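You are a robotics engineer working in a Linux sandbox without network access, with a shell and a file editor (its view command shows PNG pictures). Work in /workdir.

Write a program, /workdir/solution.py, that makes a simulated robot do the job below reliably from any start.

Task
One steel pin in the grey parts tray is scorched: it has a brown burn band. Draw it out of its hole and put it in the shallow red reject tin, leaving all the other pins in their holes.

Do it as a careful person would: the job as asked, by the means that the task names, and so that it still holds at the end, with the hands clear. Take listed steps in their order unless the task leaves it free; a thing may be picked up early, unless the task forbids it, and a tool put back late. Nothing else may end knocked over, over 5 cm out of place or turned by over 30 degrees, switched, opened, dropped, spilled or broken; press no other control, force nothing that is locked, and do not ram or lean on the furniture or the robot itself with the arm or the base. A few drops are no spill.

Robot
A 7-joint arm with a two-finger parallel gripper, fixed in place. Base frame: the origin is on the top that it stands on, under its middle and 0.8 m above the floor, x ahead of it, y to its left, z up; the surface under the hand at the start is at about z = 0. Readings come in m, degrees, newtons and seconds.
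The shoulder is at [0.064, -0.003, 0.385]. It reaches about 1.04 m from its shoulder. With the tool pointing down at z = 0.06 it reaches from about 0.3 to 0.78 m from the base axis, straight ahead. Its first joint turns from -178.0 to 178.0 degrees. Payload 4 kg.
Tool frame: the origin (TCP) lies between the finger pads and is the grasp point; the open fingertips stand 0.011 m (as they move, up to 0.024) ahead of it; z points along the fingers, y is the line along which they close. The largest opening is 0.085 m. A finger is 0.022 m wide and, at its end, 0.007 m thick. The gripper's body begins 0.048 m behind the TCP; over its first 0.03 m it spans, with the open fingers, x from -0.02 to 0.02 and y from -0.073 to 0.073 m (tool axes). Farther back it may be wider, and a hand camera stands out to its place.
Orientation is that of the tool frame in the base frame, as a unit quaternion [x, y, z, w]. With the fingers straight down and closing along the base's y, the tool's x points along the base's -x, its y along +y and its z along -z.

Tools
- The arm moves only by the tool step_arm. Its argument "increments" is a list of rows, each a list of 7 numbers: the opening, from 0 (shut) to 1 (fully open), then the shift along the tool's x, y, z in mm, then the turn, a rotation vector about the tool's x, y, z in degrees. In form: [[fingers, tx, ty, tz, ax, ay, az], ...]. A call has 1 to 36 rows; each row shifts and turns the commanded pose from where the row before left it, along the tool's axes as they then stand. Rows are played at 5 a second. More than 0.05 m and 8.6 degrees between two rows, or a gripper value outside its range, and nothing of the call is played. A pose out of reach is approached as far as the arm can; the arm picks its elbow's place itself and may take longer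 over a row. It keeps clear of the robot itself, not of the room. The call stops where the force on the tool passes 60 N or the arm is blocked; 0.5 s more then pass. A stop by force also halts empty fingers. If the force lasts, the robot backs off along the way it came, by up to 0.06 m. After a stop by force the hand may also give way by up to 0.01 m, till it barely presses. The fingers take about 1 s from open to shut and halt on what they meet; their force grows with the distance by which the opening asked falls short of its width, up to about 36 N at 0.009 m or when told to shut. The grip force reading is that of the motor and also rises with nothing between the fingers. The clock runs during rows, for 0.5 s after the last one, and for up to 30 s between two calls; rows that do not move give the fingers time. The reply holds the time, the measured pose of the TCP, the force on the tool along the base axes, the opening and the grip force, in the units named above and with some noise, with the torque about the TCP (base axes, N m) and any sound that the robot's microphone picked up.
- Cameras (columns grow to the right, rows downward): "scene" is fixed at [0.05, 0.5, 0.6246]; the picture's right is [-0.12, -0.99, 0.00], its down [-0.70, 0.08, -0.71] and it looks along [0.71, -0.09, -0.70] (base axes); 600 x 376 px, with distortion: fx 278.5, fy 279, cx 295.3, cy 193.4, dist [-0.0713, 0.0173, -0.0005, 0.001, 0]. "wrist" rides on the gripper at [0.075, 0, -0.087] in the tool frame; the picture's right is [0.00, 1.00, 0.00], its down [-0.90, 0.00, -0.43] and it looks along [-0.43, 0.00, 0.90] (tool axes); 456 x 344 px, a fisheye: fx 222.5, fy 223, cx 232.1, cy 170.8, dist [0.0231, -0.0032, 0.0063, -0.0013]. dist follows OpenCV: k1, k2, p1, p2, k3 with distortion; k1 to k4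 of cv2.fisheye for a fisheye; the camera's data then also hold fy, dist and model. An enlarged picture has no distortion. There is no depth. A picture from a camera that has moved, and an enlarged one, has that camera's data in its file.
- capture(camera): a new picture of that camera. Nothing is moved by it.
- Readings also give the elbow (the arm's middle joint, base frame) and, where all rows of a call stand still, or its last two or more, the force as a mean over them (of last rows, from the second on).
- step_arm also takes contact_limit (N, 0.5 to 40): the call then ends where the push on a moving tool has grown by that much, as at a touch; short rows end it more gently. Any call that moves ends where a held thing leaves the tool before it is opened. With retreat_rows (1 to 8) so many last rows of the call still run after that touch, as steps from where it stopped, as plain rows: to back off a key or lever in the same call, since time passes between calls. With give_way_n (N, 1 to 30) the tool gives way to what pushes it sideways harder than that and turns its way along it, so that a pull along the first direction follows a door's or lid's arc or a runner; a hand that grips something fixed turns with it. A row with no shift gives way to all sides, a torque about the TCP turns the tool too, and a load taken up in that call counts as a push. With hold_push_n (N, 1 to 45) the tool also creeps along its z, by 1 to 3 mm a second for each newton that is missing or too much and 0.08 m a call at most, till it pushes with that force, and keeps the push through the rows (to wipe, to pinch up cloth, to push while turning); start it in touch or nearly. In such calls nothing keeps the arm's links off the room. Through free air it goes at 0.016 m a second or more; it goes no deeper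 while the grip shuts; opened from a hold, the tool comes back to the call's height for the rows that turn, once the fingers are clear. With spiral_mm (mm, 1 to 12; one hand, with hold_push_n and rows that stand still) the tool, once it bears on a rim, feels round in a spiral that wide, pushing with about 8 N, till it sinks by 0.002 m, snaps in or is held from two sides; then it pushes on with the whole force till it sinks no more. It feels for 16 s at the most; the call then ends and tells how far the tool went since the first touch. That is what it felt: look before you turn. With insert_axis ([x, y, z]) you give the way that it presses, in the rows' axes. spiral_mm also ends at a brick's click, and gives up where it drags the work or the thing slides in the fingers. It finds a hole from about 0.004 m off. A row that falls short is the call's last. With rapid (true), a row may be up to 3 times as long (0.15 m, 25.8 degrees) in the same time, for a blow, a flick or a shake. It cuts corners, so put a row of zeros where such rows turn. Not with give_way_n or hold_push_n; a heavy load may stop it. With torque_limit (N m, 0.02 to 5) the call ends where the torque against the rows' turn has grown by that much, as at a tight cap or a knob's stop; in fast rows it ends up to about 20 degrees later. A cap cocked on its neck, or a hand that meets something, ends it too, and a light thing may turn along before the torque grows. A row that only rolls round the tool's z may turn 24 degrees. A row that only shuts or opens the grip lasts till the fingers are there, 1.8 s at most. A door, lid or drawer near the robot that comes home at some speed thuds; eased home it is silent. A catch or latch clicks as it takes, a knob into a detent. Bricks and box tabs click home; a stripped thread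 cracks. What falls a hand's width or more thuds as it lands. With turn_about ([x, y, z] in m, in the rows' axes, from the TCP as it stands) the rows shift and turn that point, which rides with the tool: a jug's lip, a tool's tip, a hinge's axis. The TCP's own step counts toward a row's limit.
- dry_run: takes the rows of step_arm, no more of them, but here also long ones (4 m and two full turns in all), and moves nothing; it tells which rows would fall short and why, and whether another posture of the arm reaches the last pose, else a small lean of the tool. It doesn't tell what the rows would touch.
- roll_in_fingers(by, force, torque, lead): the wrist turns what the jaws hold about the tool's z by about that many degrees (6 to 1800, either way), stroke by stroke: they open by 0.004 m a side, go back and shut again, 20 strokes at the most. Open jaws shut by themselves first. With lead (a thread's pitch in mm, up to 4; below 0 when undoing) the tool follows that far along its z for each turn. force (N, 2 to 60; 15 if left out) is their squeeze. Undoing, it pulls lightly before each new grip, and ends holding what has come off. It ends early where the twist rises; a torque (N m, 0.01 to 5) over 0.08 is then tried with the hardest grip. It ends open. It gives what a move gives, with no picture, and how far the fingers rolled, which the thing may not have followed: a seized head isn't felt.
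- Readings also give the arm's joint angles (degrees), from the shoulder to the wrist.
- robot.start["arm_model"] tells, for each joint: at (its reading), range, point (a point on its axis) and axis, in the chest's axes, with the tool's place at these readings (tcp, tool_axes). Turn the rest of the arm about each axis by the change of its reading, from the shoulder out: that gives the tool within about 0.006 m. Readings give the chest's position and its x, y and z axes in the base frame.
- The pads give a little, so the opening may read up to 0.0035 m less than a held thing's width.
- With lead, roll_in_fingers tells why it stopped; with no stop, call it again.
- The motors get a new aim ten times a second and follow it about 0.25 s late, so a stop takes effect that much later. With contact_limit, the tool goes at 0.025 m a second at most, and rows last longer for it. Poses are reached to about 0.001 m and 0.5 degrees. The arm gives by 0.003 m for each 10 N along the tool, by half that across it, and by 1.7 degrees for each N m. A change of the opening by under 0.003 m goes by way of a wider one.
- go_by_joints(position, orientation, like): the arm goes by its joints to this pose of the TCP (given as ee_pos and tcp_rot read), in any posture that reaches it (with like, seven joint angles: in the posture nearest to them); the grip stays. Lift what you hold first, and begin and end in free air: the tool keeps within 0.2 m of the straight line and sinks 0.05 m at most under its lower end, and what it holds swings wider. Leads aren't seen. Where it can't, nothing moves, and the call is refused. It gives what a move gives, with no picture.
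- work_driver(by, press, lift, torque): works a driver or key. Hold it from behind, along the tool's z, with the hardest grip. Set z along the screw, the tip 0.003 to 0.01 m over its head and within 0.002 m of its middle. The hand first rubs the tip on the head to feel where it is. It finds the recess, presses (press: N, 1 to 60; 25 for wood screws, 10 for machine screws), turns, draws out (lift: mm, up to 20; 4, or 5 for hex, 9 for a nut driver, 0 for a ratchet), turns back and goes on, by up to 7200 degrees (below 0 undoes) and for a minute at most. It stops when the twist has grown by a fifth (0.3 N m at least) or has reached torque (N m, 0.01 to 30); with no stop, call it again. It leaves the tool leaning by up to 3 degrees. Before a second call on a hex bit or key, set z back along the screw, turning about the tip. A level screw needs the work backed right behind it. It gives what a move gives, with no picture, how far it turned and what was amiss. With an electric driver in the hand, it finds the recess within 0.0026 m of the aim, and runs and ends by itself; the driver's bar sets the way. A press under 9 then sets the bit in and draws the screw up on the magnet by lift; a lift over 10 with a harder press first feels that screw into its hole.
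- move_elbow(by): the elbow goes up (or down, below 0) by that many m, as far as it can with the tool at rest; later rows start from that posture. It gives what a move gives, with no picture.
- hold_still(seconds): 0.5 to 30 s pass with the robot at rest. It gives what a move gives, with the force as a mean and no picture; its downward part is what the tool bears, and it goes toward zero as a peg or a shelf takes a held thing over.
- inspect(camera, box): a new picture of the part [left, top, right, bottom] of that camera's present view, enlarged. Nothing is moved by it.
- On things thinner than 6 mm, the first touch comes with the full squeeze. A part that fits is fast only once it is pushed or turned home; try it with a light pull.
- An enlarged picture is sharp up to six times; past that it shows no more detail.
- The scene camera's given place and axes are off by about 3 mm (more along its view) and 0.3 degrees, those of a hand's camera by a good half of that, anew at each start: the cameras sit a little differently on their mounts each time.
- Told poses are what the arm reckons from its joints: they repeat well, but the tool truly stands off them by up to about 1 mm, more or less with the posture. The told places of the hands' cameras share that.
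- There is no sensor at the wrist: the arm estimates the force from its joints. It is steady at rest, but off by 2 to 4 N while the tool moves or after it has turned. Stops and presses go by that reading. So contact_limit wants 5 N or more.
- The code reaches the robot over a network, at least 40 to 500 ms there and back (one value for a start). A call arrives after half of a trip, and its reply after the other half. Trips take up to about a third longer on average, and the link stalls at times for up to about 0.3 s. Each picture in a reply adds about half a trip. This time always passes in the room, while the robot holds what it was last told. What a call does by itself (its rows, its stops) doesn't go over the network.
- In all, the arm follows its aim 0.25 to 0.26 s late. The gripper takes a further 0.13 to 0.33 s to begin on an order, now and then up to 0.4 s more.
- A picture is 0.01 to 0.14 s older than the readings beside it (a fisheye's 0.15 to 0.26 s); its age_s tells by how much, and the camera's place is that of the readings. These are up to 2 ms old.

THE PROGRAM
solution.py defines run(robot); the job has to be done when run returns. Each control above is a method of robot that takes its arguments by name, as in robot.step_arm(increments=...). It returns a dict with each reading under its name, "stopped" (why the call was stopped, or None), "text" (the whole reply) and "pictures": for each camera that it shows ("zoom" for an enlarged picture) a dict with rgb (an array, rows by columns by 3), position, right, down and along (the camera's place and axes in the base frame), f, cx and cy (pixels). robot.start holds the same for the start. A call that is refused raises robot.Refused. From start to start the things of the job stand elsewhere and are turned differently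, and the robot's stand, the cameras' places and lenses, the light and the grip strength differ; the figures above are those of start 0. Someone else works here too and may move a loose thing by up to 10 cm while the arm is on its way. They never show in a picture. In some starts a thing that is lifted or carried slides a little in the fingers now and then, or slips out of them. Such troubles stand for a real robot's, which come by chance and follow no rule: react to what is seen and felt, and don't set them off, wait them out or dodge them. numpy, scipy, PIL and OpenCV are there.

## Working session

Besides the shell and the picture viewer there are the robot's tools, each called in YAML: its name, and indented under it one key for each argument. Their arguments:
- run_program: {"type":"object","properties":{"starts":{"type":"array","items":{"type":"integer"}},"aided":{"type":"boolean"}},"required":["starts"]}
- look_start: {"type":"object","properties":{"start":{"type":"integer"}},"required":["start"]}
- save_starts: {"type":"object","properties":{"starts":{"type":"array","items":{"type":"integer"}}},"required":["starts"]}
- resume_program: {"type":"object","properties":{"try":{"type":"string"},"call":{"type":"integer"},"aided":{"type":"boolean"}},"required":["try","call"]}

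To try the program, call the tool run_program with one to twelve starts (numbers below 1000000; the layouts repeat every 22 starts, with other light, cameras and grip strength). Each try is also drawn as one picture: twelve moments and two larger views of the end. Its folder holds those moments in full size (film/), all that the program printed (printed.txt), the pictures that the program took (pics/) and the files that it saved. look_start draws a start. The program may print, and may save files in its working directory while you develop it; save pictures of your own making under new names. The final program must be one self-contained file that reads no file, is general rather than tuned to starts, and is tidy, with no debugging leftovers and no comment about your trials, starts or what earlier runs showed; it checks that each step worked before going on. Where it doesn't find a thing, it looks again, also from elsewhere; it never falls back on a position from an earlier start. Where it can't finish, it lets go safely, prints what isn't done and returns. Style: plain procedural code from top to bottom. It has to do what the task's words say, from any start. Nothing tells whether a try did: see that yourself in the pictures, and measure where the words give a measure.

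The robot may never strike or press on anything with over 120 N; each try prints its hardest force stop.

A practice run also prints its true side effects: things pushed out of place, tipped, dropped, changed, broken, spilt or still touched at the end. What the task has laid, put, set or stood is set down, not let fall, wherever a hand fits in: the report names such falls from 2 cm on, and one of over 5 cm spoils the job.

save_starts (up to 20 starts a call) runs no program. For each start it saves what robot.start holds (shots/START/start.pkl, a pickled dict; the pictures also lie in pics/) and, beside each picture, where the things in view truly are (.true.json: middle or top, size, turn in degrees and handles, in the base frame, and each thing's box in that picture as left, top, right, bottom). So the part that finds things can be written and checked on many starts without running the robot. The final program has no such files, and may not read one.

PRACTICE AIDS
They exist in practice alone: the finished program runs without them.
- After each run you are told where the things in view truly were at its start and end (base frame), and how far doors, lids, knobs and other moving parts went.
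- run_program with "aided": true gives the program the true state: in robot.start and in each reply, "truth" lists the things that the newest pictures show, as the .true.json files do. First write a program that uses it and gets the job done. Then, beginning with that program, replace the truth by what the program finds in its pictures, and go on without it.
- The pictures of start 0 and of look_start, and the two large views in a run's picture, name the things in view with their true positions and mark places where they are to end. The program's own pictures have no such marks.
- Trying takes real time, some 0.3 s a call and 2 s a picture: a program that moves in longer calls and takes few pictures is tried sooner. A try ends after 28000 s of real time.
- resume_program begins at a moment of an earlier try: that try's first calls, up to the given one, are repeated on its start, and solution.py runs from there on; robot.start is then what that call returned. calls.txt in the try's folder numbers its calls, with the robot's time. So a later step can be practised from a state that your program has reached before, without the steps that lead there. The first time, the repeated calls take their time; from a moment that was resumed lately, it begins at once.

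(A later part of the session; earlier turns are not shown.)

```bash
cd /workdir && cat build.sh && ./build.sh && wc solution.py && awk 'length>120' solution.py | wc -l && python -m pyflakes solution.py; sed -n 1,420p solution.py
```

```text
#!/bin/bash
cd /workdir; cat src/*.py > solution.py; [ "$1" = dev ] && cat dev.py >> solution.py; [ -n "$2" ] && cat $2 >> solution.py; python -c "import solution"; wc -l solution.py
953 solution.py
  953  5970 45817 solution.py
0
"""Draw the scorched pin out of the parts tray and lay it in the red reject tin.

Lengths are in metres and angles in degrees, in the base frame unless a name or comment says otherwise.
"""
import cv2
import numpy as np
from scipy import linalg, ndimage
from scipy.spatial.transform import Rotation

UP = np.array([0.0, 0.0, 1.0])
FLAT = np.array([1.0, 1.0, 0.0])

# The tray, along and across its rows of holes.
TRAY_TOP = 0.040
TRAY_HALF = np.array([0.171, 0.142])
HANDLE_SIZE, HANDLE_TAPER = np.array([0.033, 0.066]), 0.6
HOLE_PITCH = np.array([0.0203, 0.032])
HOLE_COUNT = (12, 9)

# The tin, along and across its long side.
TIN_RIM, TIN_FLOOR = 0.035, 0.003
TIN_HALF = np.array([0.065, 0.045])
TIN_FLOOR_HALF = np.array([0.061, 0.041])

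# A pin, along its axis from the middle of the burn band: steel shank, cone, thin black tip.
PIN_FOOT, PIN_SHOULDER, PIN_NECK, PIN_TIP, PIN_END = -0.0355, 0.0065, 0.0115, 0.0205, 0.0295
PIN_LENGTH, SHANK_RADIUS, TIP_RADIUS = PIN_END - PIN_FOOT, 0.006, 0.0025
SEATED_BAND = TRAY_TOP + 0.0185

# The arm, and the hand in the tool's axes.
SHOULDER = np.array([0.064, -0.003, 0.385])
UPPER_ARM, FOREARM, HAND_LENGTH = 0.42, 0.314, 0.31
WRIST_REACH, LEAST_BEND, ROLL_LIMIT = 0.715, 15, 150
WIDE, PLAY = 0.085, 0.009
OPEN_TIPS, SHUT_TIPS, FINGER_HALF = 0.011, 0.024, 0.011
FINGER_EDGE = np.array([0.0084, 0.0, OPEN_TIPS])
CAMERA = np.array([0.075, 0.0, -0.087])

ATTEMPTS = 8


# ---------------------------------------------------------------- geometry

def wrap(angle):
    return (angle + 180) % 360 - 180


def unit(v):
    return v / (np.linalg.norm(v, axis=-1, keepdims=True) + 1e-12)


def level(heading):
    """The horizontal unit vector of a heading."""
    angle = np.radians(heading)
    return np.stack([np.cos(angle), np.sin(angle), 0 * angle], -1)


def downward(heading, tilt):
    """The unit vector that leans from straight down toward a heading."""
    return level(heading) * np.sin(np.radians(tilt)) - UP * np.cos(np.radians(tilt))


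def bearing(v):
    return np.degrees(np.arctan2(v[..., 1], v[..., 0]))


def angle_between(a, b):
    return np.degrees(np.arccos(np.clip((unit(a) * unit(b)).sum(-1), -1, 1)))


def at_height(point, direction, height):
    """Where the line through a point meets a level plane."""
    return point + direction * (height - point[2]) / direction[2]


def plan_axes(heading):
    """Two rows: the directions along and across a heading."""
    return np.array([level(heading), level(heading + 90)])


def in_plan(thing, points):
    """Places along and across a thing, from its centre."""
    return (points - thing["centre"]) @ plan_axes(thing["heading"]).T


def grid(*ticks):
    return np.stack(np.meshgrid(*ticks, indexing="ij"), -1)


def hole_places():
    """The tray's holes, along and across it."""
    return grid(*[np.arange(n) - (n - 1) / 2 for n in HOLE_COUNT]).reshape(-1, 2) * HOLE_PITCH


# ---------------------------------------------------------------- cameras

def project(pic, points):
    """Pixel columns and rows of points; far outside the picture for points that it can't show."""
    d = points - pic["position"]
    depth = np.maximum(d @ pic["along"], 1e-4)
    x, y = d @ pic["right"] / depth, d @ pic["down"] / depth
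    r = np.hypot(x, y) + 1e-9
    if pic.get("model") == "fisheye":
        t = np.arctan(r)
        scale = t * np.polyval([*pic["dist"][::-1], 1], t * t) / r
        x, y = x * scale, y * scale
    elif "dist" in pic:
        k1, k2, p1, p2, k3 = pic["dist"]
        scale = np.polyval([k3, k2, k1, 1], r * r)
        x, y = (x * scale + 2 * p1 * x * y + p2 * (r * r + 2 * x * x),
                y * scale + 2 * p2 * x * y + p1 * (r * r + 2 * y * y))
    pixels = np.stack([pic["f"] * x + pic["cx"], pic.get("fy", pic["f"]) * y + pic["cy"]], -1)
    return np.where(r[..., None] < 2.0, pixels, -1e4)


def sample(pic, image, points, **outside):
    """The values of a one-channel image where the points show in it."""
    pixels = project(pic, points)
    return ndimage.map_coordinates(image, [pixels[..., 1], pixels[..., 0]], order=1, **outside)


def brightness(pic):
    return pic["rgb"].astype(np.float32).mean(-1) + 4


def redness(pic):
    """1 on the tin's red paint, else 0."""
    r, g, b = cv2.split(cv2.GaussianBlur(pic["rgb"].astype(np.float32), (0, 0), 0.7))
    return ((r > 1.6 * g + 4) & (r > 1.5 * b + 4) & (g - b < 0.3 * (r - g))).astype(np.float32)


def floor_grid(centre, half, step, height, heading=0.0):
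    """A square of points on a level plane."""
    ticks = np.arange(-half, half + step / 2, step)
    return centre * FLAT + grid(ticks, ticks) @ plan_axes(heading) + height * UP


# ---------------------------------------------------------------- seeing the tray and the tin

def hole_pattern(heading, step):
    """Two kernels for the tray from above: a dot for each hole, and a busy field in a plain margin."""
    size = int(0.23 / step)
    pattern = np.zeros((2 * size + 1, 2 * size + 1), np.uint8)
    for x, y, _ in hole_places() @ plan_axes(heading) / step + size:
        cv2.circle(pattern, (round(y * 16), round(x * 16)), round(16 * 0.005 / step), 255, -1, cv2.LINE_AA, 4)
    pattern = pattern.astype(np.float32)
    pattern -= cv2.GaussianBlur(pattern, (0, 0), 0.008 / step)
    plan = np.abs(floor_grid(0 * UP, size * step, step, 0) @ plan_axes(heading).T)
    beyond = (plan - HOLE_PITCH * HOLE_COUNT / 2).max(-1)
    field, margin = beyond < 0, (beyond > 0) & (beyond < 0.03)
    return pattern / np.abs(pattern).sum(), np.float32(field / field.sum() - 0.5 * margin / margin.sum())


def match_holes(pic, centre, half, step, headings):
    """The best fit of the hole pattern in a square of the picture."""
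    points = floor_grid(centre, half, step, TRAY_TOP)
    shade = sample(pic, np.log(brightness(pic)), points, cval=4.5)
    spots = np.tanh((cv2.GaussianBlur(shade, (0, 0), 0.008 / step) - shade) / 0.2)
    best = {"score": -1.0}
    for heading in headings:
        dots, busy = hole_pattern(heading, step)
        fit = cv2.filter2D(spots, -1, dots) * (0.5 + cv2.filter2D(np.abs(spots), -1, busy))
        at = np.unravel_index(fit.argmax(), fit.shape)
        if fit[at] > best["score"]:
            best = {"score": float(fit[at]), "centre": points[at] * FLAT, "heading": float(heading)}
    return best


def hole_contrast(pic, tray):
    """How well the holes stand out from the plate on all four sides of them. Mere stripes give 0."""
    axes, shade = plan_axes(tray["heading"]), np.log(brightness(pic))
    holes = tray["centre"] + hole_places() @ axes + TRAY_TOP * UP
    gaps = holes + (np.vstack([np.diag(HOLE_PITCH), -np.diag(HOLE_PITCH)]) / 2 @ axes)[:, None]
    return float(np.tanh((sample(pic, shade, gaps) - sample(pic, shade, holes)) / 0.2).mean(-1).min())


def see_tray(pic):
    """The tray's centre and the heading of its rows, away from the robot, with a score."""
    tray = match_holes(pic, 0 * UP, 1.1, 0.004, np.arange(0, 180, 3))
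    tray = match_holes(pic, tray["centre"], 0.28, 0.002, tray["heading"] + np.arange(-2, 2.1, 0.5))
    if level(tray["heading"]) @ tray["centre"] < 0:
        tray["heading"] -= 180
    return dict(tray, score=min(tray["score"], hole_contrast(pic, tray)))


def see_tin(pic, centre, half, step):
    """The red patch that is most like the tin's outline, with its misfit, which is endless if there is none."""
    points = floor_grid(centre, half, step, TIN_RIM)
    red = sample(pic, redness(pic), points) > 0.5
    red = ndimage.binary_opening(red)
    patches, count = ndimage.label(ndimage.binary_dilation(red, iterations=round(0.012 / step)))
    shrink = 1 - TIN_RIM / pic["position"][2]
    best = {"misfit": np.inf}
    for label in range(1, count + 1):
        patch = points[red & (patches == label)]
        if len(patch) * step ** 2 < 0.002:
            continue
        turn = cv2.minAreaRect(np.float32(patch[:, :2] * 1000))[2]
        for heading in (turn, turn + 90):
            axes = plan_axes(heading)
            plan = (patch - pic["position"]) @ axes.T
            sign = np.sign(plan.mean(0))
            near, far = (plan * sign).min(0), (plan * sign).max(0)
            # The edges far from the camera are the rim; the near ones may be the foot of the wall.
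            middle = far + step / 2 - TIN_HALF
            gap = near - step / 2 - np.minimum(middle - TIN_HALF, (middle - TIN_FLOOR_HALF) * shrink)
            misfit = float(np.abs(gap).max())
            if misfit < best["misfit"]:
                best = {"centre": pic["position"] * FLAT + ((middle + gap / 2) * sign) @ axes,
                        "heading": heading, "misfit": misfit}
    return best


def see_clutter(pic, tin):
    """A millimetre map of the tin's floor: 0 where it is free, rising near its walls and the scrap in it."""
    floor = floor_grid(tin["centre"], 0.1, 0.001, TIN_FLOOR + SHANK_RADIUS, tin["heading"])
    room = (TIN_FLOOR_HALF - np.abs(in_plan(tin, floor))).min(-1)
    r, g, _ = cv2.split(cv2.GaussianBlur(pic["rgb"].astype(np.float32), (0, 0), 0.7) + 4)
    tint = sample(pic, np.log(r / g), floor)
    scrap = np.float32((tint < 0.4 * np.median(tint[room > 0])) & (room > 0))
    return cv2.GaussianBlur(ndimage.maximum_filter(scrap, 7), (0, 0), 2.5) + np.maximum(1 - room / 0.008, 0)


# ---------------------------------------------------------------- seeing the scorched pin

def add_colour_maps(pic):
    """Store in the picture how brown, how black and how light each pixel is."""
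    millimetre = pic["f"] * 0.005
    rgb = cv2.GaussianBlur(pic["rgb"].astype(np.float32), (0, 0), max(0.7, 0.3 * millimetre))
    r, g, b = cv2.split(rgb + 20)
    brown, paint = np.minimum(np.log(r / g), 1.2 * np.log(g / b)), redness(pic) > 0
    neutral = np.percentile(np.append(brown[~paint], 0), 30)
    brown = np.float32(np.where(paint, neutral, brown.clip(neutral, 0.5)))
    # Glints and blue temper spots leave gaps in the band.
    gap = cv2.getStructuringElement(cv2.MORPH_ELLIPSE, (2 * round(2 * millimetre) + 1,) * 2)
    pic["brown"] = cv2.morphologyEx(brown, cv2.MORPH_CLOSE, gap)
    pic["black"] = 1 / (1 + (rgb.max(-1) / 40) ** 2)
    pic["light"] = np.log(g)
    return pic


def correlate(values, mask):
    """The correlation of patches with masks, and the least step in value from any side into the mask."""
    def mean(patches, weights):
        return (patches * weights).sum((-1, -2)) / (weights.sum((-1, -2)) + 1e-9)

    halves = [pair for k in (-1, -2) for pair in zip(np.split(values, 2, k), np.split(1 - mask, 2, k))]
    step = mean(values, mask) - np.max([mean(*half) for half in halves], 0)
    values, mask = (a - a.mean((-1, -2), keepdims=True) for a in (values, mask))
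    match = (values * mask).mean((-1, -2)) / (values.std((-1, -2)) * mask.std((-1, -2)) + 1e-6)
    return match.clip(min=0), step.clip(min=0)


def cylinder_patch(pic, colour, band, axis, start, end, radius, capped=False):
    """A patch of a colour map round a stretch of the pin, and the mask of that stretch in it."""
    band, axis = np.broadcast_arrays(band, axis)
    middle, half = band + axis * (start + end) / 2, (end - start) / 2
    sight = unit(middle - pic["position"])
    side = unit(np.cross(axis, sight))
    lengthwise = np.cross(sight, side)
    spread, facing = ((axis * v).sum(-1)[..., None, None] for v in (lengthwise, -sight))
    s, w = np.meshgrid(np.linspace(-1, 1, 16) * (radius + 0.0025), np.linspace(-1, 1, 24) * (half + radius + 0.001))
    points = (middle[..., None, None, :] + s[..., None] * side[..., None, None, :]
              + w[..., None] * lengthwise[..., None, None, :])
    bulge = facing * np.sqrt(np.maximum(radius ** 2 - s ** 2, 0))
    low, high = -half * spread - bulge, half * spread + (np.abs(bulge) if capped else -bulge)
    inside = np.minimum(np.minimum(w - low, high - w), radius - np.abs(s))
    return sample(pic, pic[colour], points, mode="nearest"), np.clip(0.5 + inside / 0.0012, 0, 1)


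def band_score(pic, band, axis):
    match, step = correlate(*cylinder_patch(pic, "brown", band, axis, -PIN_SHOULDER, PIN_SHOULDER, SHANK_RADIUS))
    return match * np.tanh(step / 0.08)


def tip_score(pic, band, axis):
    match, step = correlate(*cylinder_patch(pic, "black", band, axis, PIN_NECK, PIN_END, TIP_RADIUS, capped=True))
    return match * np.tanh((step / 0.15) ** 2)


def shank_score(pic, band, axis):
    """The shiny shank shows stripes along itself."""
    light = cylinder_patch(pic, "light", band, axis, -0.024, -0.01, SHANK_RADIUS)[0][..., 6:18, :]
    across = np.abs(np.diff(light.mean(-2))).mean(-1)
    along = np.abs(np.diff(light, axis=-2)).mean((-1, -2))
    return np.clip(2 * across / (along + 0.04), 0.4, 1)


def pin_score(pic, band, axis):
    """How much the picture looks like the scorched pin, for arrays of band places and axes: 0 to 1."""
    return band_score(pic, band, axis) * np.sqrt(tip_score(pic, band, axis) * shank_score(pic, band, axis))


def refine_pin(pics, band, axis, depth_spread):
    """Close in on the best score nearby: draw poses, keep the best of them, and draw again round those."""
    rng = np.random.default_rng(0)
    sight = np.tile(unit(band - pics[0]["position"]), 2)
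    ends = np.hstack([band, band + PIN_TIP * axis]) + rng.normal(0, 0.0015, (200, 6))
    ends += sight * (rng.normal(0, depth_spread, (200, 1)) + rng.normal(0, 0.003, (200, 1)) * np.repeat([1, 0], 3))
    for _ in range(8):
        axes = unit(ends[:, 3:] - ends[:, :3])
        bands = ends[:, 3:] - PIN_TIP * axes
        scores = np.prod([pin_score(pic, bands, axes) for pic in pics], 0) ** (1 / len(pics))
        best = np.hstack([bands, ends[:, 3:]])[np.argsort(-scores)[:16]]
        ends = np.vstack([best, rng.multivariate_normal(best[:5].mean(0), np.cov(best.T) + 1e-8 * np.eye(6), 100)])
    return {"band": bands[scores.argmax()], "axis": axes[scores.argmax()], "score": float(scores.max())}


def see_pins(pic, points):
    """Matches of the scorched pin, the best first, on a millimetre grid of places where its band may be."""
    brown = sample(pic, pic["brown"], points, cval=float(np.median(pic["brown"])))
    blob = cv2.GaussianBlur(brown, (0, 0), 3.5) - cv2.GaussianBlur(brown, (0, 0), 9)
    peaks = blob == ndimage.maximum_filter(blob, 9)
    spots = points[peaks][np.argsort(-blob[peaks])[:40]]
    axes = np.array([-downward(heading, tilt) for tilt, count in ((0, 1), (20, 16), (40, 29), (65, 40), (90, 45))
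                     for heading in np.linspace(0, 360, count, endpoint=False)])
    fits = []
    for spot in sorted(spots, key=lambda spot: -pin_score(pic, spot, axes).max())[:3]:
        bands = spot + 0.002 * np.vstack([0 * UP, level(np.arange(0, 360, 72))])
        scores = pin_score(pic, bands[:, None], axes)
        band, axis = np.unravel_index(scores.argmax(), scores.shape)
        fits.append(dict(refine_pin([pic], bands[band], axes[axis], 0.012), spot=spot))
    return sorted(fits, key=lambda fit: -fit["score"])


def see_pin_near(pic, place, half):
    return see_pins(pic, floor_grid(place, half, 0.001, place[2]))[0]


def see_slide(pic, band, axis):
    """How far along its axis the held pin's band is from where it should be; 0 if it can't be made out."""
    slides = np.arange(-0.03, 0.03, 0.001)
    scores = band_score(pic, band + np.outer(slides, axis), axis)
    return slides[scores.argmax()] if scores.max() > 0.3 else 0.0


def crossing(origins, targets):
    """The point nearest to the lines through each origin and its target."""
    across = [np.eye(3) - np.outer(d, d) for d in unit(np.array(targets) - origins)]
    return np.linalg.solve(sum(across), sum(a @ o for a, o in zip(across, origins)))


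def triangulate_pin(pics, fits):
    """The pin's pose in space from its matches in pictures taken from different places."""
    origins = [pic["position"] for pic in pics]
    band = crossing(origins, [fit["band"] for fit in fits])
    tip = crossing(origins, [fit["band"] + PIN_TIP * fit["axis"] for fit in fits])
    poses = [refine_pin(pics, band, axis, 0.003) for axis in (unit(tip - band), *(fit["axis"] for fit in fits))]
    return dict(max(poses, key=lambda pin: pin["score"]), sight=unit(band - np.mean(origins, 0)))


def see_camera_offset(pic, tcp, axes):
    """How far the wrist camera sits off its told place, in the tool's axes, from a picture of the open fingers."""
    rgb = cv2.GaussianBlur(pic["rgb"].astype(np.float32), (0, 0), 1.5) + 4
    ticks = np.arange(-0.006, 0.006, 0.0001)

    # Sideways: the line about which the fingers mirror.
    offsets = np.outer(ticks, [0, 1, 0])
    finger = grid(np.arange(-0.025, 0.01, 0.001), WIDE / 2 + np.arange(-0.003, 0.015, 0.0006), [OPEN_TIPS])[:, :, 0]
    sides = (tcp + (finger * [1, side, 1] - offsets[:, None, None]) @ axes.T for side in (-1, 1))
    left, right = (np.tanh(np.diff(sample(pic, np.log(rgb.mean(-1)), points)) / 0.15) for points in sides)
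    sideways = offsets[(left * right).sum((1, 2)).argmax()]

    # Up and down in the picture: the edge at which both fingertips end.
    offsets = sideways + np.outer(ticks, unit(np.cross([0, 1, 0], FINGER_EDGE - CAMERA)))
    thickness = WIDE / 2 + np.arange(0.0015, 0.006, 0.0005)
    points = tcp + (FINGER_EDGE + np.outer([thickness, -thickness], [0, 1, 0]) - offsets[:, None]) @ axes.T
    steps = np.gradient([sample(pic, channel, points) for channel in cv2.split(np.log(rgb))], axis=1)
    return offsets[np.tanh(np.abs(steps).max(0) / 0.08).sum(-1).argmax()]


# ---------------------------------------------------------------- poses of the hand

def hand_axes(heading, pointing):
    """The tool's axes, as columns: fingers down and closing across a heading, then swung to point as given."""
    across, halfway = level(heading + 90), unit(pointing - UP)
    y = across - 2 * halfway * (halfway * across).sum(-1, keepdims=True)
    return np.stack([np.cross(y, pointing), y, pointing], -1)


def heading_of(axes):
    return np.degrees(np.arctan2(-axes[..., 0, 1] - axes[..., 1, 0], axes[..., 1, 1] - axes[..., 0, 0]))


def roll_of(tcp, axes):
    """About what the last joint reads at a pose."""
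    return wrap(heading_of(axes) + 180 - bearing(tcp - SHOULDER))


def hand_turns(job, step, banks=(0,)):
    """Orientations to choose from: all headings, leaning fore and aft, and banking sideways."""
    headings = job["tray"]["heading"] + np.arange(0, 360, step)
    angles = grid(headings, 180 - np.linspace(-35, 35, 9), banks).reshape(-1, 3)
    return Rotation.from_euler("ZYX", angles, degrees=True).as_matrix()


def strain(job, tcp, axes):
    """How awkward poses are: 0 for easy ones, 1 for too much.

    An easy pose is within reach, keeps the arm in the open sector between tray and tin, keeps the last joint
    off its ends, and keeps the hand bent down from the forearm, so that the wrist doesn't flip over.
    """
    pointing = axes[..., 2]
    arm = tcp - HAND_LENGTH * pointing - SHOULDER
    span, outward = np.linalg.norm(arm, axis=-1), unit(arm * FLAT)
    tray, tin = (unit((job[name]["centre"] - SHOULDER) * FLAT) for name in ("tray", "tin"))
    outside = angle_between(outward, tray + tin) - angle_between(tray, tin) / 2 - 5
    forearm_dip = (np.arccos(np.clip((FOREARM ** 2 + span ** 2 - UPPER_ARM ** 2) / (2 * FOREARM * span), -1, 1))
                   - np.arcsin(arm[..., 2] / span))
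    bend = np.degrees(np.arctan2(-pointing[..., 2], (pointing * outward).sum(-1)) - forearm_dip)
    excesses = ((span - WRIST_REACH) / 0.012, outside / 8, (np.abs(roll_of(tcp, axes)) - ROLL_LIMIT) / 10,
                (LEAST_BEND - bend) / 12)
    return sum(np.maximum(excess, 0) for excess in excesses)


def tips_ahead(opening):
    """How far the fingertips stand ahead of the TCP."""
    return np.interp(opening, [0.02, 0.05, 0.07, WIDE], [SHUT_TIPS, 0.021, 0.017, OPEN_TIPS])
python3.13: No module named pyflakes
```

```bash
cd /workdir && sed -n 420,953p solution.py
```

```text
def hand_outline(width):
    """Points on the hand as it opens from a width, in the tool's axes: pads, their backs, knuckles, body, camera."""
    pad, tips = min(width + PLAY, WIDE) / 2, tips_ahead(width)
    across = np.linspace(-FINGER_HALF, FINGER_HALF, 6)
    parts = [grid(across, [pad, pad + 0.007], tips - np.arange(0, 0.04, 0.007)),
             grid(across, [pad + 0.014], tips - np.arange(0.009, 0.05, 0.007)),
             grid([-0.02, 0, 0.02], pad + np.linspace(0.005, 0.03, 5), [-0.025]),
             grid([-0.02, 0, 0.02], np.linspace(0, 0.073, 10), [-0.048]),
             grid([-0.04, 0.04, 0.07, 0.095], np.linspace(0, 0.03, 5), [-0.08])]
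    half = np.vstack([part.reshape(-1, 3) for part in parts])
    return np.vstack([half, half * [1, -1, 1]])


def pin_outline(band, axis):
    """Points round a pin's shank, and the end of its tip."""
    ring = level(np.arange(0, 360, 45))[:, :2] @ linalg.null_space(axis[None]).T * SHANK_RADIUS
    shank = band + np.linspace(PIN_FOOT, PIN_SHOULDER, 4)[:, None, None] * axis + ring
    return np.vstack([*shank, band + PIN_END * axis])


def placed(points, tcp, axes):
    """Points of the tool in the base frame, for one pose or an array of them."""
    return tcp[..., None, :] + points @ np.swapaxes(axes, -1, -2)


def ground_height(job, points, margin):
    """The height of the bench, tray or tin under points, with the things widened by a margin."""
    tray, tin = (np.abs(in_plan(job[name], points)) for name in ("tray", "tin"))
    handle = (tray - [TRAY_HALF[0], 0]) @ [[1, HANDLE_TAPER], [0, 1]]
    return np.select([(tray < TRAY_HALF + margin).all(-1) | (np.abs(handle) < HANDLE_SIZE + margin).all(-1),
                      (tin < TIN_FLOOR_HALF - margin).all(-1), (tin < TIN_HALF + margin).all(-1)],
                     [TRAY_TOP, TIN_FLOOR, TIN_RIM], 0.0)


def nearest_hole(tray, points):
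    middle = (np.array(HOLE_COUNT) - 1) / 2
    index = np.clip(np.round(in_plan(tray, points) / HOLE_PITCH + middle), 0, 2 * middle)
    return tray["centre"] + (index - middle) * HOLE_PITCH @ plan_axes(tray["heading"])


def pins_height(job, points, margin):
    """The height of the other pins under points; every hole but the scorched pin's counts as filled."""
    holes = nearest_hole(job["tray"], points)
    distance = np.linalg.norm(points * FLAT - holes, axis=-1) - margin
    if job["hole"] is not None:
        distance[np.linalg.norm(holes - job["hole"], axis=-1) < 0.01] = np.inf
    return np.select([distance < TIP_RADIUS, distance < SHANK_RADIUS],
                     [SEATED_BAND + PIN_END, SEATED_BAND + PIN_NECK], 0.0)


def rate_grips(job, pin, turns, width, along, aside):
    """The places and costs of grips in many orientations at one point of the pin, which lies aside in the pads."""
    outline, tips = hand_outline(width), tips_ahead(width)
    tcps = pin["band"] + along * pin["axis"] - turns @ [*aside, tips - SHANK_RADIUS] - 0.005 * UP
    points = placed(outline, tcps, turns)
    tcps[:, 2] += np.maximum((ground_height(job, points, 0.002) + 0.002 - points[..., 2]).max(-1), 0)
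    points = placed(outline, tcps, turns)
    crowding = sum((pins_height(job, points, margin) > points[..., 2]).mean(-1) for margin in (-0.002, 0.001))
    between_pads = placed(grid([-FINGER_HALF, FINGER_HALF], [0], [tips]).reshape(-1, 3), tcps, turns)
    takes_two = (pins_height(job, between_pads, 0.0025) > between_pads[..., 2]).any(-1)
    stretch = np.arange(PIN_FOOT, PIN_SHOULDER if along < PIN_SHOULDER else PIN_END, 0.001)
    x, _, z = np.moveaxis((pin["band"] + np.outer(stretch, pin["axis"]) - tcps[:, None]) @ turns, -1, 0)
    depth = np.minimum(FINGER_HALF - np.abs(x), tips - z)
    covered = 0.001 * np.clip(depth / 0.004, 0, 1).sum(-1)
    effort = strain(job, tcps, turns)
    endways = turns[..., 2] @ pin["axis"]
    off_rows = np.abs(turns[..., 1] @ level(job["tray"]["heading"]))
    cost = (effort + 10 * crowding + takes_two + endways ** 2 + 0.1 * turns[:, 2, 0] + 0.5 * off_rows
            + 10 * abs(along + 0.012) + 40 * np.hypot(*aside) + 20 * width - np.minimum(covered / 0.012, 1))
    return tcps, np.where((covered > 0.003) & (depth.max(-1) > 0.0015) & (effort < 1), cost, np.inf)


def plan_grip(job, pin):
    """The pose and width at which the pads hold the pin best and meet nothing else.

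    That is across the shank if there is room. Near a wall it may be off centre, across the tip, or end to end.
    """
    turns = hand_turns(job, 4, banks=(-16, -8, 0, 8, 16))
    slant = np.abs(angle_between(turns[..., 1], pin["axis"]) - 90)
    roomy = [(slant, 2 * SHANK_RADIUS, along, (x, 0))
             for along in (-0.012, -0.004, -0.02, 0.004) for x in (-0.0015, 0, 0.0015)]
    tight = [(slant, 2 * (SHANK_RADIUS if along < PIN_SHOULDER else TIP_RADIUS), along, (0, y))
             for along in (-0.039, -0.03, -0.015, 0, 0.025, 0.033) for y in (-0.004, 0, 0.004)]
    tight += [(2 * (90 - slant), PIN_LENGTH, PIN_END - PIN_LENGTH / 2, (x, 0)) for x in np.linspace(-0.008, 0.008, 5)]
    for grips in (roomy, tight):
        best, best_cost = None, np.inf
        for skew, width, along, aside in grips:
            square = skew < 11.5
            tcps, cost = rate_grips(job, pin, turns[square], width, along, aside)
            cost += 0.035 * skew[square]
            if cost.min(initial=np.inf) < best_cost:
                best, best_cost = (tcps[cost.argmin()], turns[square][cost.argmin()], width), cost.min()
        if best:
            return best
    raise RuntimeError("the fingers don't fit round it where it lies")


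def plan_draw_out(job, pin, tcp, axes):
    """The least shift along a lying pin that brings it out from under the tray's handle."""
    shifts = np.outer(sorted(np.linspace(-0.06, 0.06, 61), key=abs), pin["axis"] * FLAT)
    points = np.vstack([pin_outline(pin["band"], pin["axis"]), placed(hand_outline(0), tcp, axes)]) + shifts[:, None]
    return shifts[(ground_height(job, points, 0.002) > points[..., 2] + 0.015).sum(-1).argmin()]


def plan_release(job):
    """The pose in which the held pin rests lowest on a free part of the tin's floor."""
    tin, (band, axis, width) = job["tin"], job["held"]
    spots = floor_grid(tin["centre"], 0.048, 0.004, TIN_FLOOR, tin["heading"])
    spots = spots[(np.abs(in_plan(tin, spots)) < TIN_FLOOR_HALF - 0.01).all(-1)]
    outline = np.vstack([hand_outline(width), pin_outline(band, axis)])
    fingertips = outline[outline[:, 2] == tips_ahead(width)]
    turns = hand_turns(job, 10)
    turns = turns[strain(job, tin["centre"] + TIN_RIM * UP, turns) < 1]
    slopes = np.abs(turns[:, 2] @ axis)
    best, best_cost = None, np.inf
    for axes in turns[slopes < slopes.min(initial=1) + 0.3]:
        lying = grid(np.linspace(-0.5, 0.5, 12) * PIN_LENGTH, [-0.004, 0.004]) @ plan_axes(bearing(axes @ axis))
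        tcps = spots + lying[0].mean(0) - axes @ (band + PIN_FOOT * axis)
        points = placed(outline, tcps, axes)
        tcps[:, 2] += (ground_height(job, points, 0.005) - points[..., 2]).max(-1)
        cost = strain(job, tcps, axes) + (tcps + axes @ band)[:, 2] / 0.03
        for footprint in (spots[:, None] + lying.reshape(-1, 3), placed(fingertips, tcps, axes)):
            cells = np.moveaxis(in_plan(tin, footprint), -1, 0) / 0.001 + len(tin["clutter"]) // 2
            met = ndimage.map_coordinates(tin["clutter"], cells, order=1, mode="nearest")
            cost += met.mean(-1) + 0.3 * met.max(-1)
        if cost.min() < best_cost:
            best, best_cost = (tcps[cost.argmin()], axes), cost.min()
    if best is None:
        raise RuntimeError("the reject tin is out of reach")
    return best


# ---------------------------------------------------------------- moving and looking

def pose(job):
    return np.array(job["now"]["ee_pos"]), Rotation.from_quat(job["now"]["tcp_rot"]).as_matrix()


def play(job, steps, **limits):
    """Play steps at the present grip, and keep track of a held pin. True if nothing stopped them."""
    rows = [[float(v) for v in (job["grip"] / WIDE, *step)] for step in steps]
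    for first in range(0, len(rows), 36):
        job["now"] = job["robot"].step_arm(increments=rows[first:first + 36], **limits)
        if job["held"]:
            job["pin_near"], (band, axis, width) = pose(job)[0] * FLAT, job["held"]
            if job["now"]["opening"] < 0.001:
                job["held"] = None
            elif job["now"]["opening"] < width - 0.004:
                # It has slid through the fingers, which now hold its tip.
                job["held"] = band - PIN_END * axis, axis, 2 * TIP_RADIUS
        if job["now"]["stopped"]:
            return False
    return True


def set_grip(job, opening):
    if opening != job["grip"]:
        job["grip"], job["held"] = opening, None
        play(job, np.zeros((3, 6)))


def way_to(job, tcp, axes, step, per_step=1):
    """Poses on a line from the present one, rolling the way round that the last joint allows."""
    here, turned = pose(job)
    joint = job["now"]["joint angles"][6]
    turn = (roll_of(tcp, axes) - joint - wrap(roll_of(here, turned) - joint)
            + wrap(bearing(tcp - SHOULDER) - bearing(here - SHOULDER)))
    swing = angle_between(turned[:, 2], axes[:, 2])
    count = int(max(np.linalg.norm(tcp - here) / step, (abs(turn) + 1.2 * swing) / 8)) + 1
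    t = np.linspace(0, 1, count * per_step + 1)
    pointing = unit(turned[:, 2] + np.outer(t, axes[:, 2] - turned[:, 2]))
    return here + np.outer(t, tcp - here), hand_axes(heading_of(turned) + t * turn, pointing)


def follow(job, places, turns, **limits):
    """Go through poses, of which the first is the present one. True if the hand got to the last."""
    back = np.swapaxes(turns[:-1], 1, 2)
    shifts = (back @ np.diff(places, axis=0)[..., None])[..., 0]
    rolls = Rotation.from_matrix(back @ turns[1:]).as_rotvec(degrees=True)
    played = play(job, np.hstack([1000 * shifts, rolls]), **limits)
    return played and np.linalg.norm(pose(job)[0] - places[-1]) < 0.004


def move(job, tcp, axes, step=0.015):
    return follow(job, *way_to(job, tcp, axes, step))


def creep(job, tcp, axes, limit=8):
    """Go slowly, and stop at a touch. True if the hand got there."""
    return follow(job, *way_to(job, tcp, axes, 0.004), contact_limit=limit)


def clear_height(job, tcp, axes):
    """The lowest height, from a pose up, at which the hand and a held pin pass over the tray, pins and tin."""
    outline = hand_outline(job["now"]["opening"])
    if job["held"]:
        band, axis, _ = job["held"]
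        outline = np.vstack([outline, pin_outline(band - 0.01 * axis, axis)])
    points = placed(outline, tcp, axes)
    # Once it has left its hole and the hand, the scorched pin may stand on end anywhere.
    stray = PIN_LENGTH if job["hole"] is not None and not job["held"] else 0
    tops = np.maximum(pins_height(job, points, 0.005), ground_height(job, points, 0.015) + stray).clip(min=TIN_RIM)
    return tcp[..., 2] + np.maximum((tops + 0.007 - points[..., 2]).max(-1), 0)


def pass_over(job, tcp, axes):
    """Go toward a pose on a way that is raised over the work where it has to be, and end as low as is clear."""
    places, turns = way_to(job, tcp, axes, 0.015 if job["held"] else 0.025, per_step=6)
    heights, ticks = clear_height(job, places, turns), np.arange(len(places)) / 6
    places, turns = places[::6], turns[::6]
    # Each row keeps the height that the way needs up to its neighbours, and ramps toward greater ones.
    places[:, 2] = (heights - 0.03 * np.maximum(np.abs(ticks[::6, None] - ticks) - 1, 0)).max(1)
    if places[0, 2] > pose(job)[0][2] + 0.002:
        arrived = move(job, places[0], turns[0])
    else:
        places[0], arrived = pose(job)[0], True
    if arrived and follow(job, places, turns) and places[-1, 2] > heights[-1] + 0.002:
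        move(job, tcp * FLAT + heights[-1] * UP, axes)


def travel(job, tcp, axes):
    """Go to a pose, or as near above it as is clear. Goes on if a held pin only slips; ends early if it is lost."""
    carrying = job["held"] is not None
    for _ in range(3):
        pass_over(job, tcp, axes)
        stop = job["now"]["stopped"]
        if not stop:
            return
        play(job, np.zeros((3, 6)))
        if carrying and not job["held"]:
            return
        if not carrying or "force" in stop or "block" in stop:
            break
    raise RuntimeError(f"the arm didn't get to its place ({stop})")


def aim_camera(job, target, sights, distance, turns=None):
    """Bring the wrist camera to see a place past the fingers, as nearly along one of the sights as it can."""
    turns = hand_turns(job, 10) if turns is None else turns
    middle = np.array([-0.24, 0, 1])
    rays = unit(middle + grid([-0.1, 0, 0.15], np.linspace(-0.45, 0.45, 7), [0]).reshape(-1, 3))
    lines = rays @ np.swapaxes(turns, 1, 2)
    tcps = target - distance * lines - (turns @ CAMERA)[:, None]
    here, turned = pose(job)
    cost = (np.min([angle_between(lines, sight) for sight in sights], 0)
            + (1.2 if len(turns) > 1 else 0.2) * angle_between(rays, middle)
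            + 60 * strain(job, tcps, turns[:, None])
            + 0.08 * np.abs(roll_of(tcps, turns[:, None]) - roll_of(here, turned)))
    turn, ray = np.unravel_index(cost.argmin(), cost.shape)
    travel(job, tcps[turn, ray], turns[turn])


def take_picture(job, camera, box=None):
    """A new picture, enlarged if a box is given, with the wrist camera's place corrected."""
    if box is None:
        pic = dict(job["robot"].capture(camera=camera)["pictures"][camera])
    else:
        pic = dict(job["robot"].inspect(camera=camera, box=box)["pictures"]["zoom"])
    if camera == "wrist":
        pic["position"] = pic["position"] + pose(job)[1] @ job["camera_offset"]
    return add_colour_maps(pic)


def close_up(job, target, half):
    """An enlarged wrist picture of a place."""
    first = job["robot"].start
    lens, (tcp, axes) = first["pictures"]["wrist"], pose(job)
    # The camera rides with the tool, so its first picture tells where any point of the tool's frame shows.
    point = first["ee_pos"] + Rotation.from_quat(first["tcp_rot"]).apply((target - tcp) @ axes)
    size = np.array(lens["rgb"].shape[1::-1])
    reach = min(half * lens["f"] / np.linalg.norm(point - lens["position"]), size.min() / 2)
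    middle = np.clip(project(lens, point), reach, size - reach)
    return take_picture(job, "wrist", [int(v) for v in (*(middle - reach), *(middle + reach))])


# ---------------------------------------------------------------- the steps of the job

def measure_tray(job):
    """Look at the tray from its near side until two looks agree on it. True if they did."""
    for distance in (0.28, 0.30, 0.34, 0.26):
        centre, heading = job["tray"]["centre"], job["tray"]["heading"]
        aim_camera(job, centre - 0.07 * level(heading) + TRAY_TOP * UP, [downward(heading, 40)], distance)
        tray = see_tray(take_picture(job, "wrist"))
        if tray["score"] > 0.15:
            job["tray"] = tray
        if tray["score"] > 0.2 and np.linalg.norm(tray["centre"] - centre) < 0.045:
            return True
    return False


def look_about(job, roll):
    """Roll the hand and take new pictures. Over the tin there is room to lean it too, and so to see farther."""
    place, lean = (0.8 * job["tin"]["centre"] + 0.3 * UP, 20) if job["tin"] else (pose(job)[0], 0)
    heading = bearing(place - SHOULDER) + roll - 180
    move(job, place + 0.003 * lean * level(heading), hand_axes(heading, downward(heading, lean)))
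    if job["now"]["stopped"]:
        raise RuntimeError(f"there was no room to look about ({job['now']['stopped']})")
    ahead = place * FLAT + 0.42 * level(heading)
    return [take_picture(job, "scene"), take_picture(job, "wrist"), close_up(job, ahead, 0.28)]


def survey(job):
    """Find the tin roughly and the tray exactly; turn the hand and look again until both are known."""
    for roll in (None, 115, 45, -45, -130, 135):
        pics = job["robot"].start["pictures"].values() if roll is None else look_about(job, roll)
        tray = max((see_tray(pic) for pic in pics), key=lambda fit: fit["score"])
        if tray["score"] > 0.15:
            job["tray"] = tray
        tin = min((see_tin(pic, 0 * UP, 1.0, 0.002) for pic in pics), key=lambda fit: fit["misfit"])
        if tin["misfit"] < 0.02:
            job["tin"] = tin
        if job["tray"] and job["tin"]:
            if measure_tray(job):
                return
            job["tray"] = None
    raise RuntimeError("the reject tin wasn't found" if job["tray"] else "the parts tray wasn't found")


def measure_tin(job):
    """Look down on the tin to measure where it stands now and where its floor is free."""
    for distance, tolerance in ((0.22, 0.008), (0.24, 0.008), (0.3, 0.01), (0.36, 0.012), (0.26, 0.016)):
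        centre = job["tin"]["centre"]
        heading = bearing(centre - 0.6 * job["tray"]["centre"])
        lead = 0.07 if job["held"] else 0.025
        aim_camera(job, centre - lead * level(heading) + TIN_RIM * UP, [downward(heading, 22)], distance)
        pic = take_picture(job, "wrist")
        tin = see_tin(pic, centre, 0.3, 0.001)
        if tin["misfit"] < tolerance:
            job["tin"] = dict(tin, clutter=see_clutter(pic, tin))
            if np.linalg.norm(tin["centre"] - centre) < 0.03:
                return
        else:
            tin = min(tin, see_tin(take_picture(job, "scene"), centre, 0.3, 0.002), key=lambda fit: fit["misfit"])
            if tin["misfit"] < np.inf:
                job["tin"] = tin
    raise RuntimeError("the reject tin couldn't be measured")


def measure_pin(job, spot):
    """Confirm a likely match in two close-ups from different places. Gives the pin's pose, or None."""
    first = close_up(job, spot, 0.05)
    fit = see_pin_near(first, spot, 0.02)
    if fit["score"] < 0.35:
        return None
    sight, axes = unit(spot - first["position"]), pose(job)[1]
    aim_camera(job, spot, [sight + 0.42 * axes[:, 1], sight - 0.42 * axes[:, 1]], 0.19, axes[None])
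    second = close_up(job, spot, 0.06)
    pin = triangulate_pin([first, second], [fit, see_pin_near(second, spot, 0.04)])
    apart = angle_between(pin["band"] - first["position"], pin["band"] - second["position"])
    return pin if pin["score"] > 0.38 and apart > 8 else None


def find_pin(job):
    """Search for the scorched pin, first where it is likely to be, then round the tray and the tin."""
    tray = job["tray"]
    edge = tray["centre"] - TRAY_HALF[0] * level(tray["heading"])
    for place in (job["pin_near"], edge, job["tin"]["centre"], tray["centre"]):
        points = floor_grid(place, 0.25, 0.001, 0.015)
        points[..., 2] += cv2.blur(ground_height(job, points, 0), (25, 25))
        for turn, tilt in ((0, 45), (180, 20), (-70, 30)):
            aim_camera(job, points[250, 250], [downward(tray["heading"] + turn, tilt)], 0.26)
            for guess in see_pins(take_picture(job, "wrist"), points):
                pin = measure_pin(job, guess["spot"]) if guess["score"] > 0.25 else None
                if pin:
                    job["pin_near"] = pin["band"] * FLAT
                    return pin
    raise RuntimeError("the scorched pin wasn't found")


def lies_in_tin(job, pin):
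    shank = pin["band"] + np.outer([PIN_FOOT, PIN_SHOULDER], pin["axis"])
    return (np.abs(in_plan(job["tin"], shank)) < TIN_HALF).all() and (shank[:, 2] < TIN_RIM).all()


def stands_in_hole(job, pin):
    offset = pin["band"] - nearest_hole(job["tray"], pin["band"]) - SEATED_BAND * UP
    return np.linalg.norm(offset[:2]) < 0.015 and abs(offset[2]) < 0.009 and angle_between(pin["axis"], UP) < 15


def reach_for_pin(job, pin, seated):
    """Set the open fingers round the pin, after a last look from close by. True if they got there."""
    tcp, axes, width = plan_grip(job, pin)
    back = -0.04 * axes[:, 2]
    set_grip(job, width + PLAY)
    travel(job, tcp + back, axes)
    if not creep(job, tcp + back, axes):
        return False

    pic = close_up(job, pin["band"], 0.045)
    fit = see_pin_near(pic, pin["band"], 0.015)
    ray = np.linspace(pin["band"], pic["position"], 50)
    if (ground_height(job, ray, SHANK_RADIUS) < ray[:, 2]).all():
        sight = unit(fit["band"] - pic["position"])
        shift = at_height(fit["band"], sight, pin["band"][2]) - pin["band"]
        if fit["score"] < 0.3 or np.linalg.norm(np.cross(shift, sight)) > 0.01:
            return False
        # Sideways this look is the best; fore and aft of a seated pin it is as good as those before.
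        sideways = axes[:, 1] * (shift @ axes[:, 1])
        tcp = tcp + ((sideways + shift) / 2 if seated else sideways)
        creep(job, tcp + back, axes)

    if creep(job, tcp, axes):
        return True
    touched = pose(job)[0]
    return np.linalg.norm(touched - tcp) < 0.004 and move(job, touched + 0.002 * UP, axes)


def lift_pin(job, pin, seated):
    """Shut the fingers and draw the pin straight up; lower it again if it sticks or slides. True if it is held."""
    width = job["grip"] - PLAY
    set_grip(job, 0)
    tcp, axes = pose(job)
    if abs(job["now"]["opening"] - width) > 0.004:
        return False
    in_pads = np.array([1, 0, 1])
    axis = unit(pin["axis"] @ axes * (1 - in_pads if width > PIN_LENGTH / 2 else in_pads))
    job["held"] = (pin["band"] - tcp) @ axes * in_pads, axis, width
    if not seated:
        tcp = tcp + plan_draw_out(job, pin, tcp, axes)
        creep(job, tcp, axes)
    if creep(job, tcp + 0.035 * UP, axes, 15) and job["now"]["opening"] > width - 0.004:
        if seated:
            travel(job, pose(job)[0] - 0.11 * level(job["tray"]["heading"]), axes)
        return job["held"] is not None
    if job["held"]:
        creep(job, tcp, axes, 6)
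    return False


def pick_pin(job, pin):
    """Take the pin from its hole, or from where it has fallen. True if the hand then holds it."""
    seated = stands_in_hole(job, pin)
    if seated:
        height = np.clip(SEATED_BAND, pin["band"][2] - 0.004, pin["band"][2] + 0.004)
        pin.update(band=at_height(pin["band"], pin["sight"], height), axis=UP)
        job["hole"] = pin["band"] * FLAT
        job["tray"]["centre"] = job["tray"]["centre"] + job["hole"] - nearest_hole(job["tray"], job["hole"])
    elif pin["band"][2] < 2 * SHANK_RADIUS:
        pin.update(band=at_height(pin["band"], pin["sight"], SHANK_RADIUS), axis=unit(pin["axis"] * FLAT))
    if reach_for_pin(job, pin, seated):
        opening = job["grip"]
        if lift_pin(job, pin, seated):
            return True
        set_grip(job, opening)
    tcp, axes = pose(job)
    move(job, tcp - 0.04 * axes[:, 2], axes, 0.008)
    return False


def tin_in_place(job, pic):
    """Whether the red that shows round the hand still keeps within the tin's outline."""
    points = floor_grid(job["tin"]["centre"], 0.16, 0.002, TIN_RIM)
    red = sample(pic, redness(pic), points) > 0.5
    inside = (np.abs(in_plan(job["tin"], points)) < TIN_HALF + 0.005).all(-1)
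    return red[inside].mean() > 0.2 and red[~inside].sum() < 0.05 * red.sum()


def lay_pin(job):
    """Carry the pin over the tin, check on both, lower it until it touches, and let go. Ends early if it is lost."""
    for look in range(6):
        tcp, axes = plan_release(job)
        travel(job, tcp, axes)
        if not job["held"]:
            return
        pic, (here, turned), (band, axis, width) = take_picture(job, "wrist"), pose(job), job["held"]
        slide = see_slide(pic, here + turned @ band, turned @ axis)
        job["held"] = band + slide * axis, axis, width
        if look < 3 and not tin_in_place(job, pic):
            measure_tin(job)
        elif look >= 3 or abs(slide) < 0.005:
            creep(job, tcp - 0.001 * UP, axes, 6)
            if pose(job)[0][2] < tcp[2] + 0.02:
                let_go(job)
        if not job["held"]:
            return
    raise RuntimeError("it couldn't be lowered into the tin")


def let_go(job):
    """Ease off, open the fingers a little, and take them up."""
    tcp, axes = pose(job)
    move(job, tcp + 0.001 * UP, axes)
    set_grip(job, max(job["now"]["opening"], 2 * SHANK_RADIUS) + PLAY)
    move(job, tcp + 0.06 * UP, axes, 0.008)


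def withdraw(job):
    """Set down anything that is still between the fingers, and raise the hand clear of the work."""
    tcp, axes = pose(job)
    if job["held"]:
        creep(job, tcp * FLAT + SHUT_TIPS * UP, axes, 6)
        let_go(job)
    move(job, tcp * FLAT + max(tcp[2], 0.16) * UP, axes)


def reject_pin(job):
    """Look for the pin and move it, again and again, until it is seen lying in the tin."""
    for attempts_left in range(ATTEMPTS, -1, -1):
        set_grip(job, WIDE)
        measure_tin(job)
        pin = find_pin(job)
        if lies_in_tin(job, pin):
            return
        if not attempts_left:
            raise RuntimeError("it couldn't be gripped and carried")
        if pick_pin(job, pin):
            lay_pin(job)
        elif not measure_tray(job):
            raise RuntimeError("the parts tray was lost from sight")


def run(robot):
    job = {"robot": robot,
           "now": robot.start,      # the latest readings
           "grip": WIDE,            # the opening last asked for
           "camera_offset": np.zeros(3),
           "tray": None,
           "tin": None,
           "hole": None,            # the scorched pin's hole
           "held": None,            # the held pin's band and axis, in the tool's axes, and its width
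           "pin_near": None}        # where to look for the pin first
    try:
        tcp, axes = pose(job)
        job["camera_offset"] = see_camera_offset(close_up(job, tcp, 0.055), tcp, axes)
        survey(job)
        job["pin_near"] = job["tray"]["centre"] - 0.1 * level(job["tray"]["heading"])
        reject_pin(job)
        print("Done: the scorched pin lies in the reject tin.")
    except (RuntimeError, robot.Refused) as trouble:
        print(f"Not done: the scorched pin wasn't seen to end in the reject tin; {trouble}.")
    withdraw(job)
```

```bash
cd /workdir && cat > /tmp/un.py <<'E'
import ast,re
src=open('solution.py').read(); t=ast.parse(src)
loads={n.id for n in ast.walk(t) if isinstance(n,ast.Name) and isinstance(n.ctx,ast.Load)}
for n in t.body:
    if isinstance(n,ast.FunctionDef):
        if n.name not in loads and n.name!='run': print('unused fn',n.name)
        l={m.id for m in ast.walk(n) if isinstance(m,ast.Name) and isinstance(m.ctx,ast.Load)}
        s={m.id for m in ast.walk(n) if isinstance(m,ast.Name) and isinstance(m.ctx,ast.Store)}|{a.arg for a in n.args.args}
        if s-l-{'_'}: print(n.name,s-l-{'_'})
    elif isinstance(n,ast.Assign):
        for m in ast.walk(n):
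            if isinstance(m,ast.Name) and isinstance(m.ctx,ast.Store) and m.id not in loads: print('unused const',m.id)
E
python /tmp/un.py; grep -n "open(\|imwrite\|truth\|pickle" solution.py; grep -c print solution.py; md5sum solution.py; cp solution.py old/solution_final1.py
```

```text
4
a64bbb36a6e3c1203da77edbd7a42849  solution.py
```

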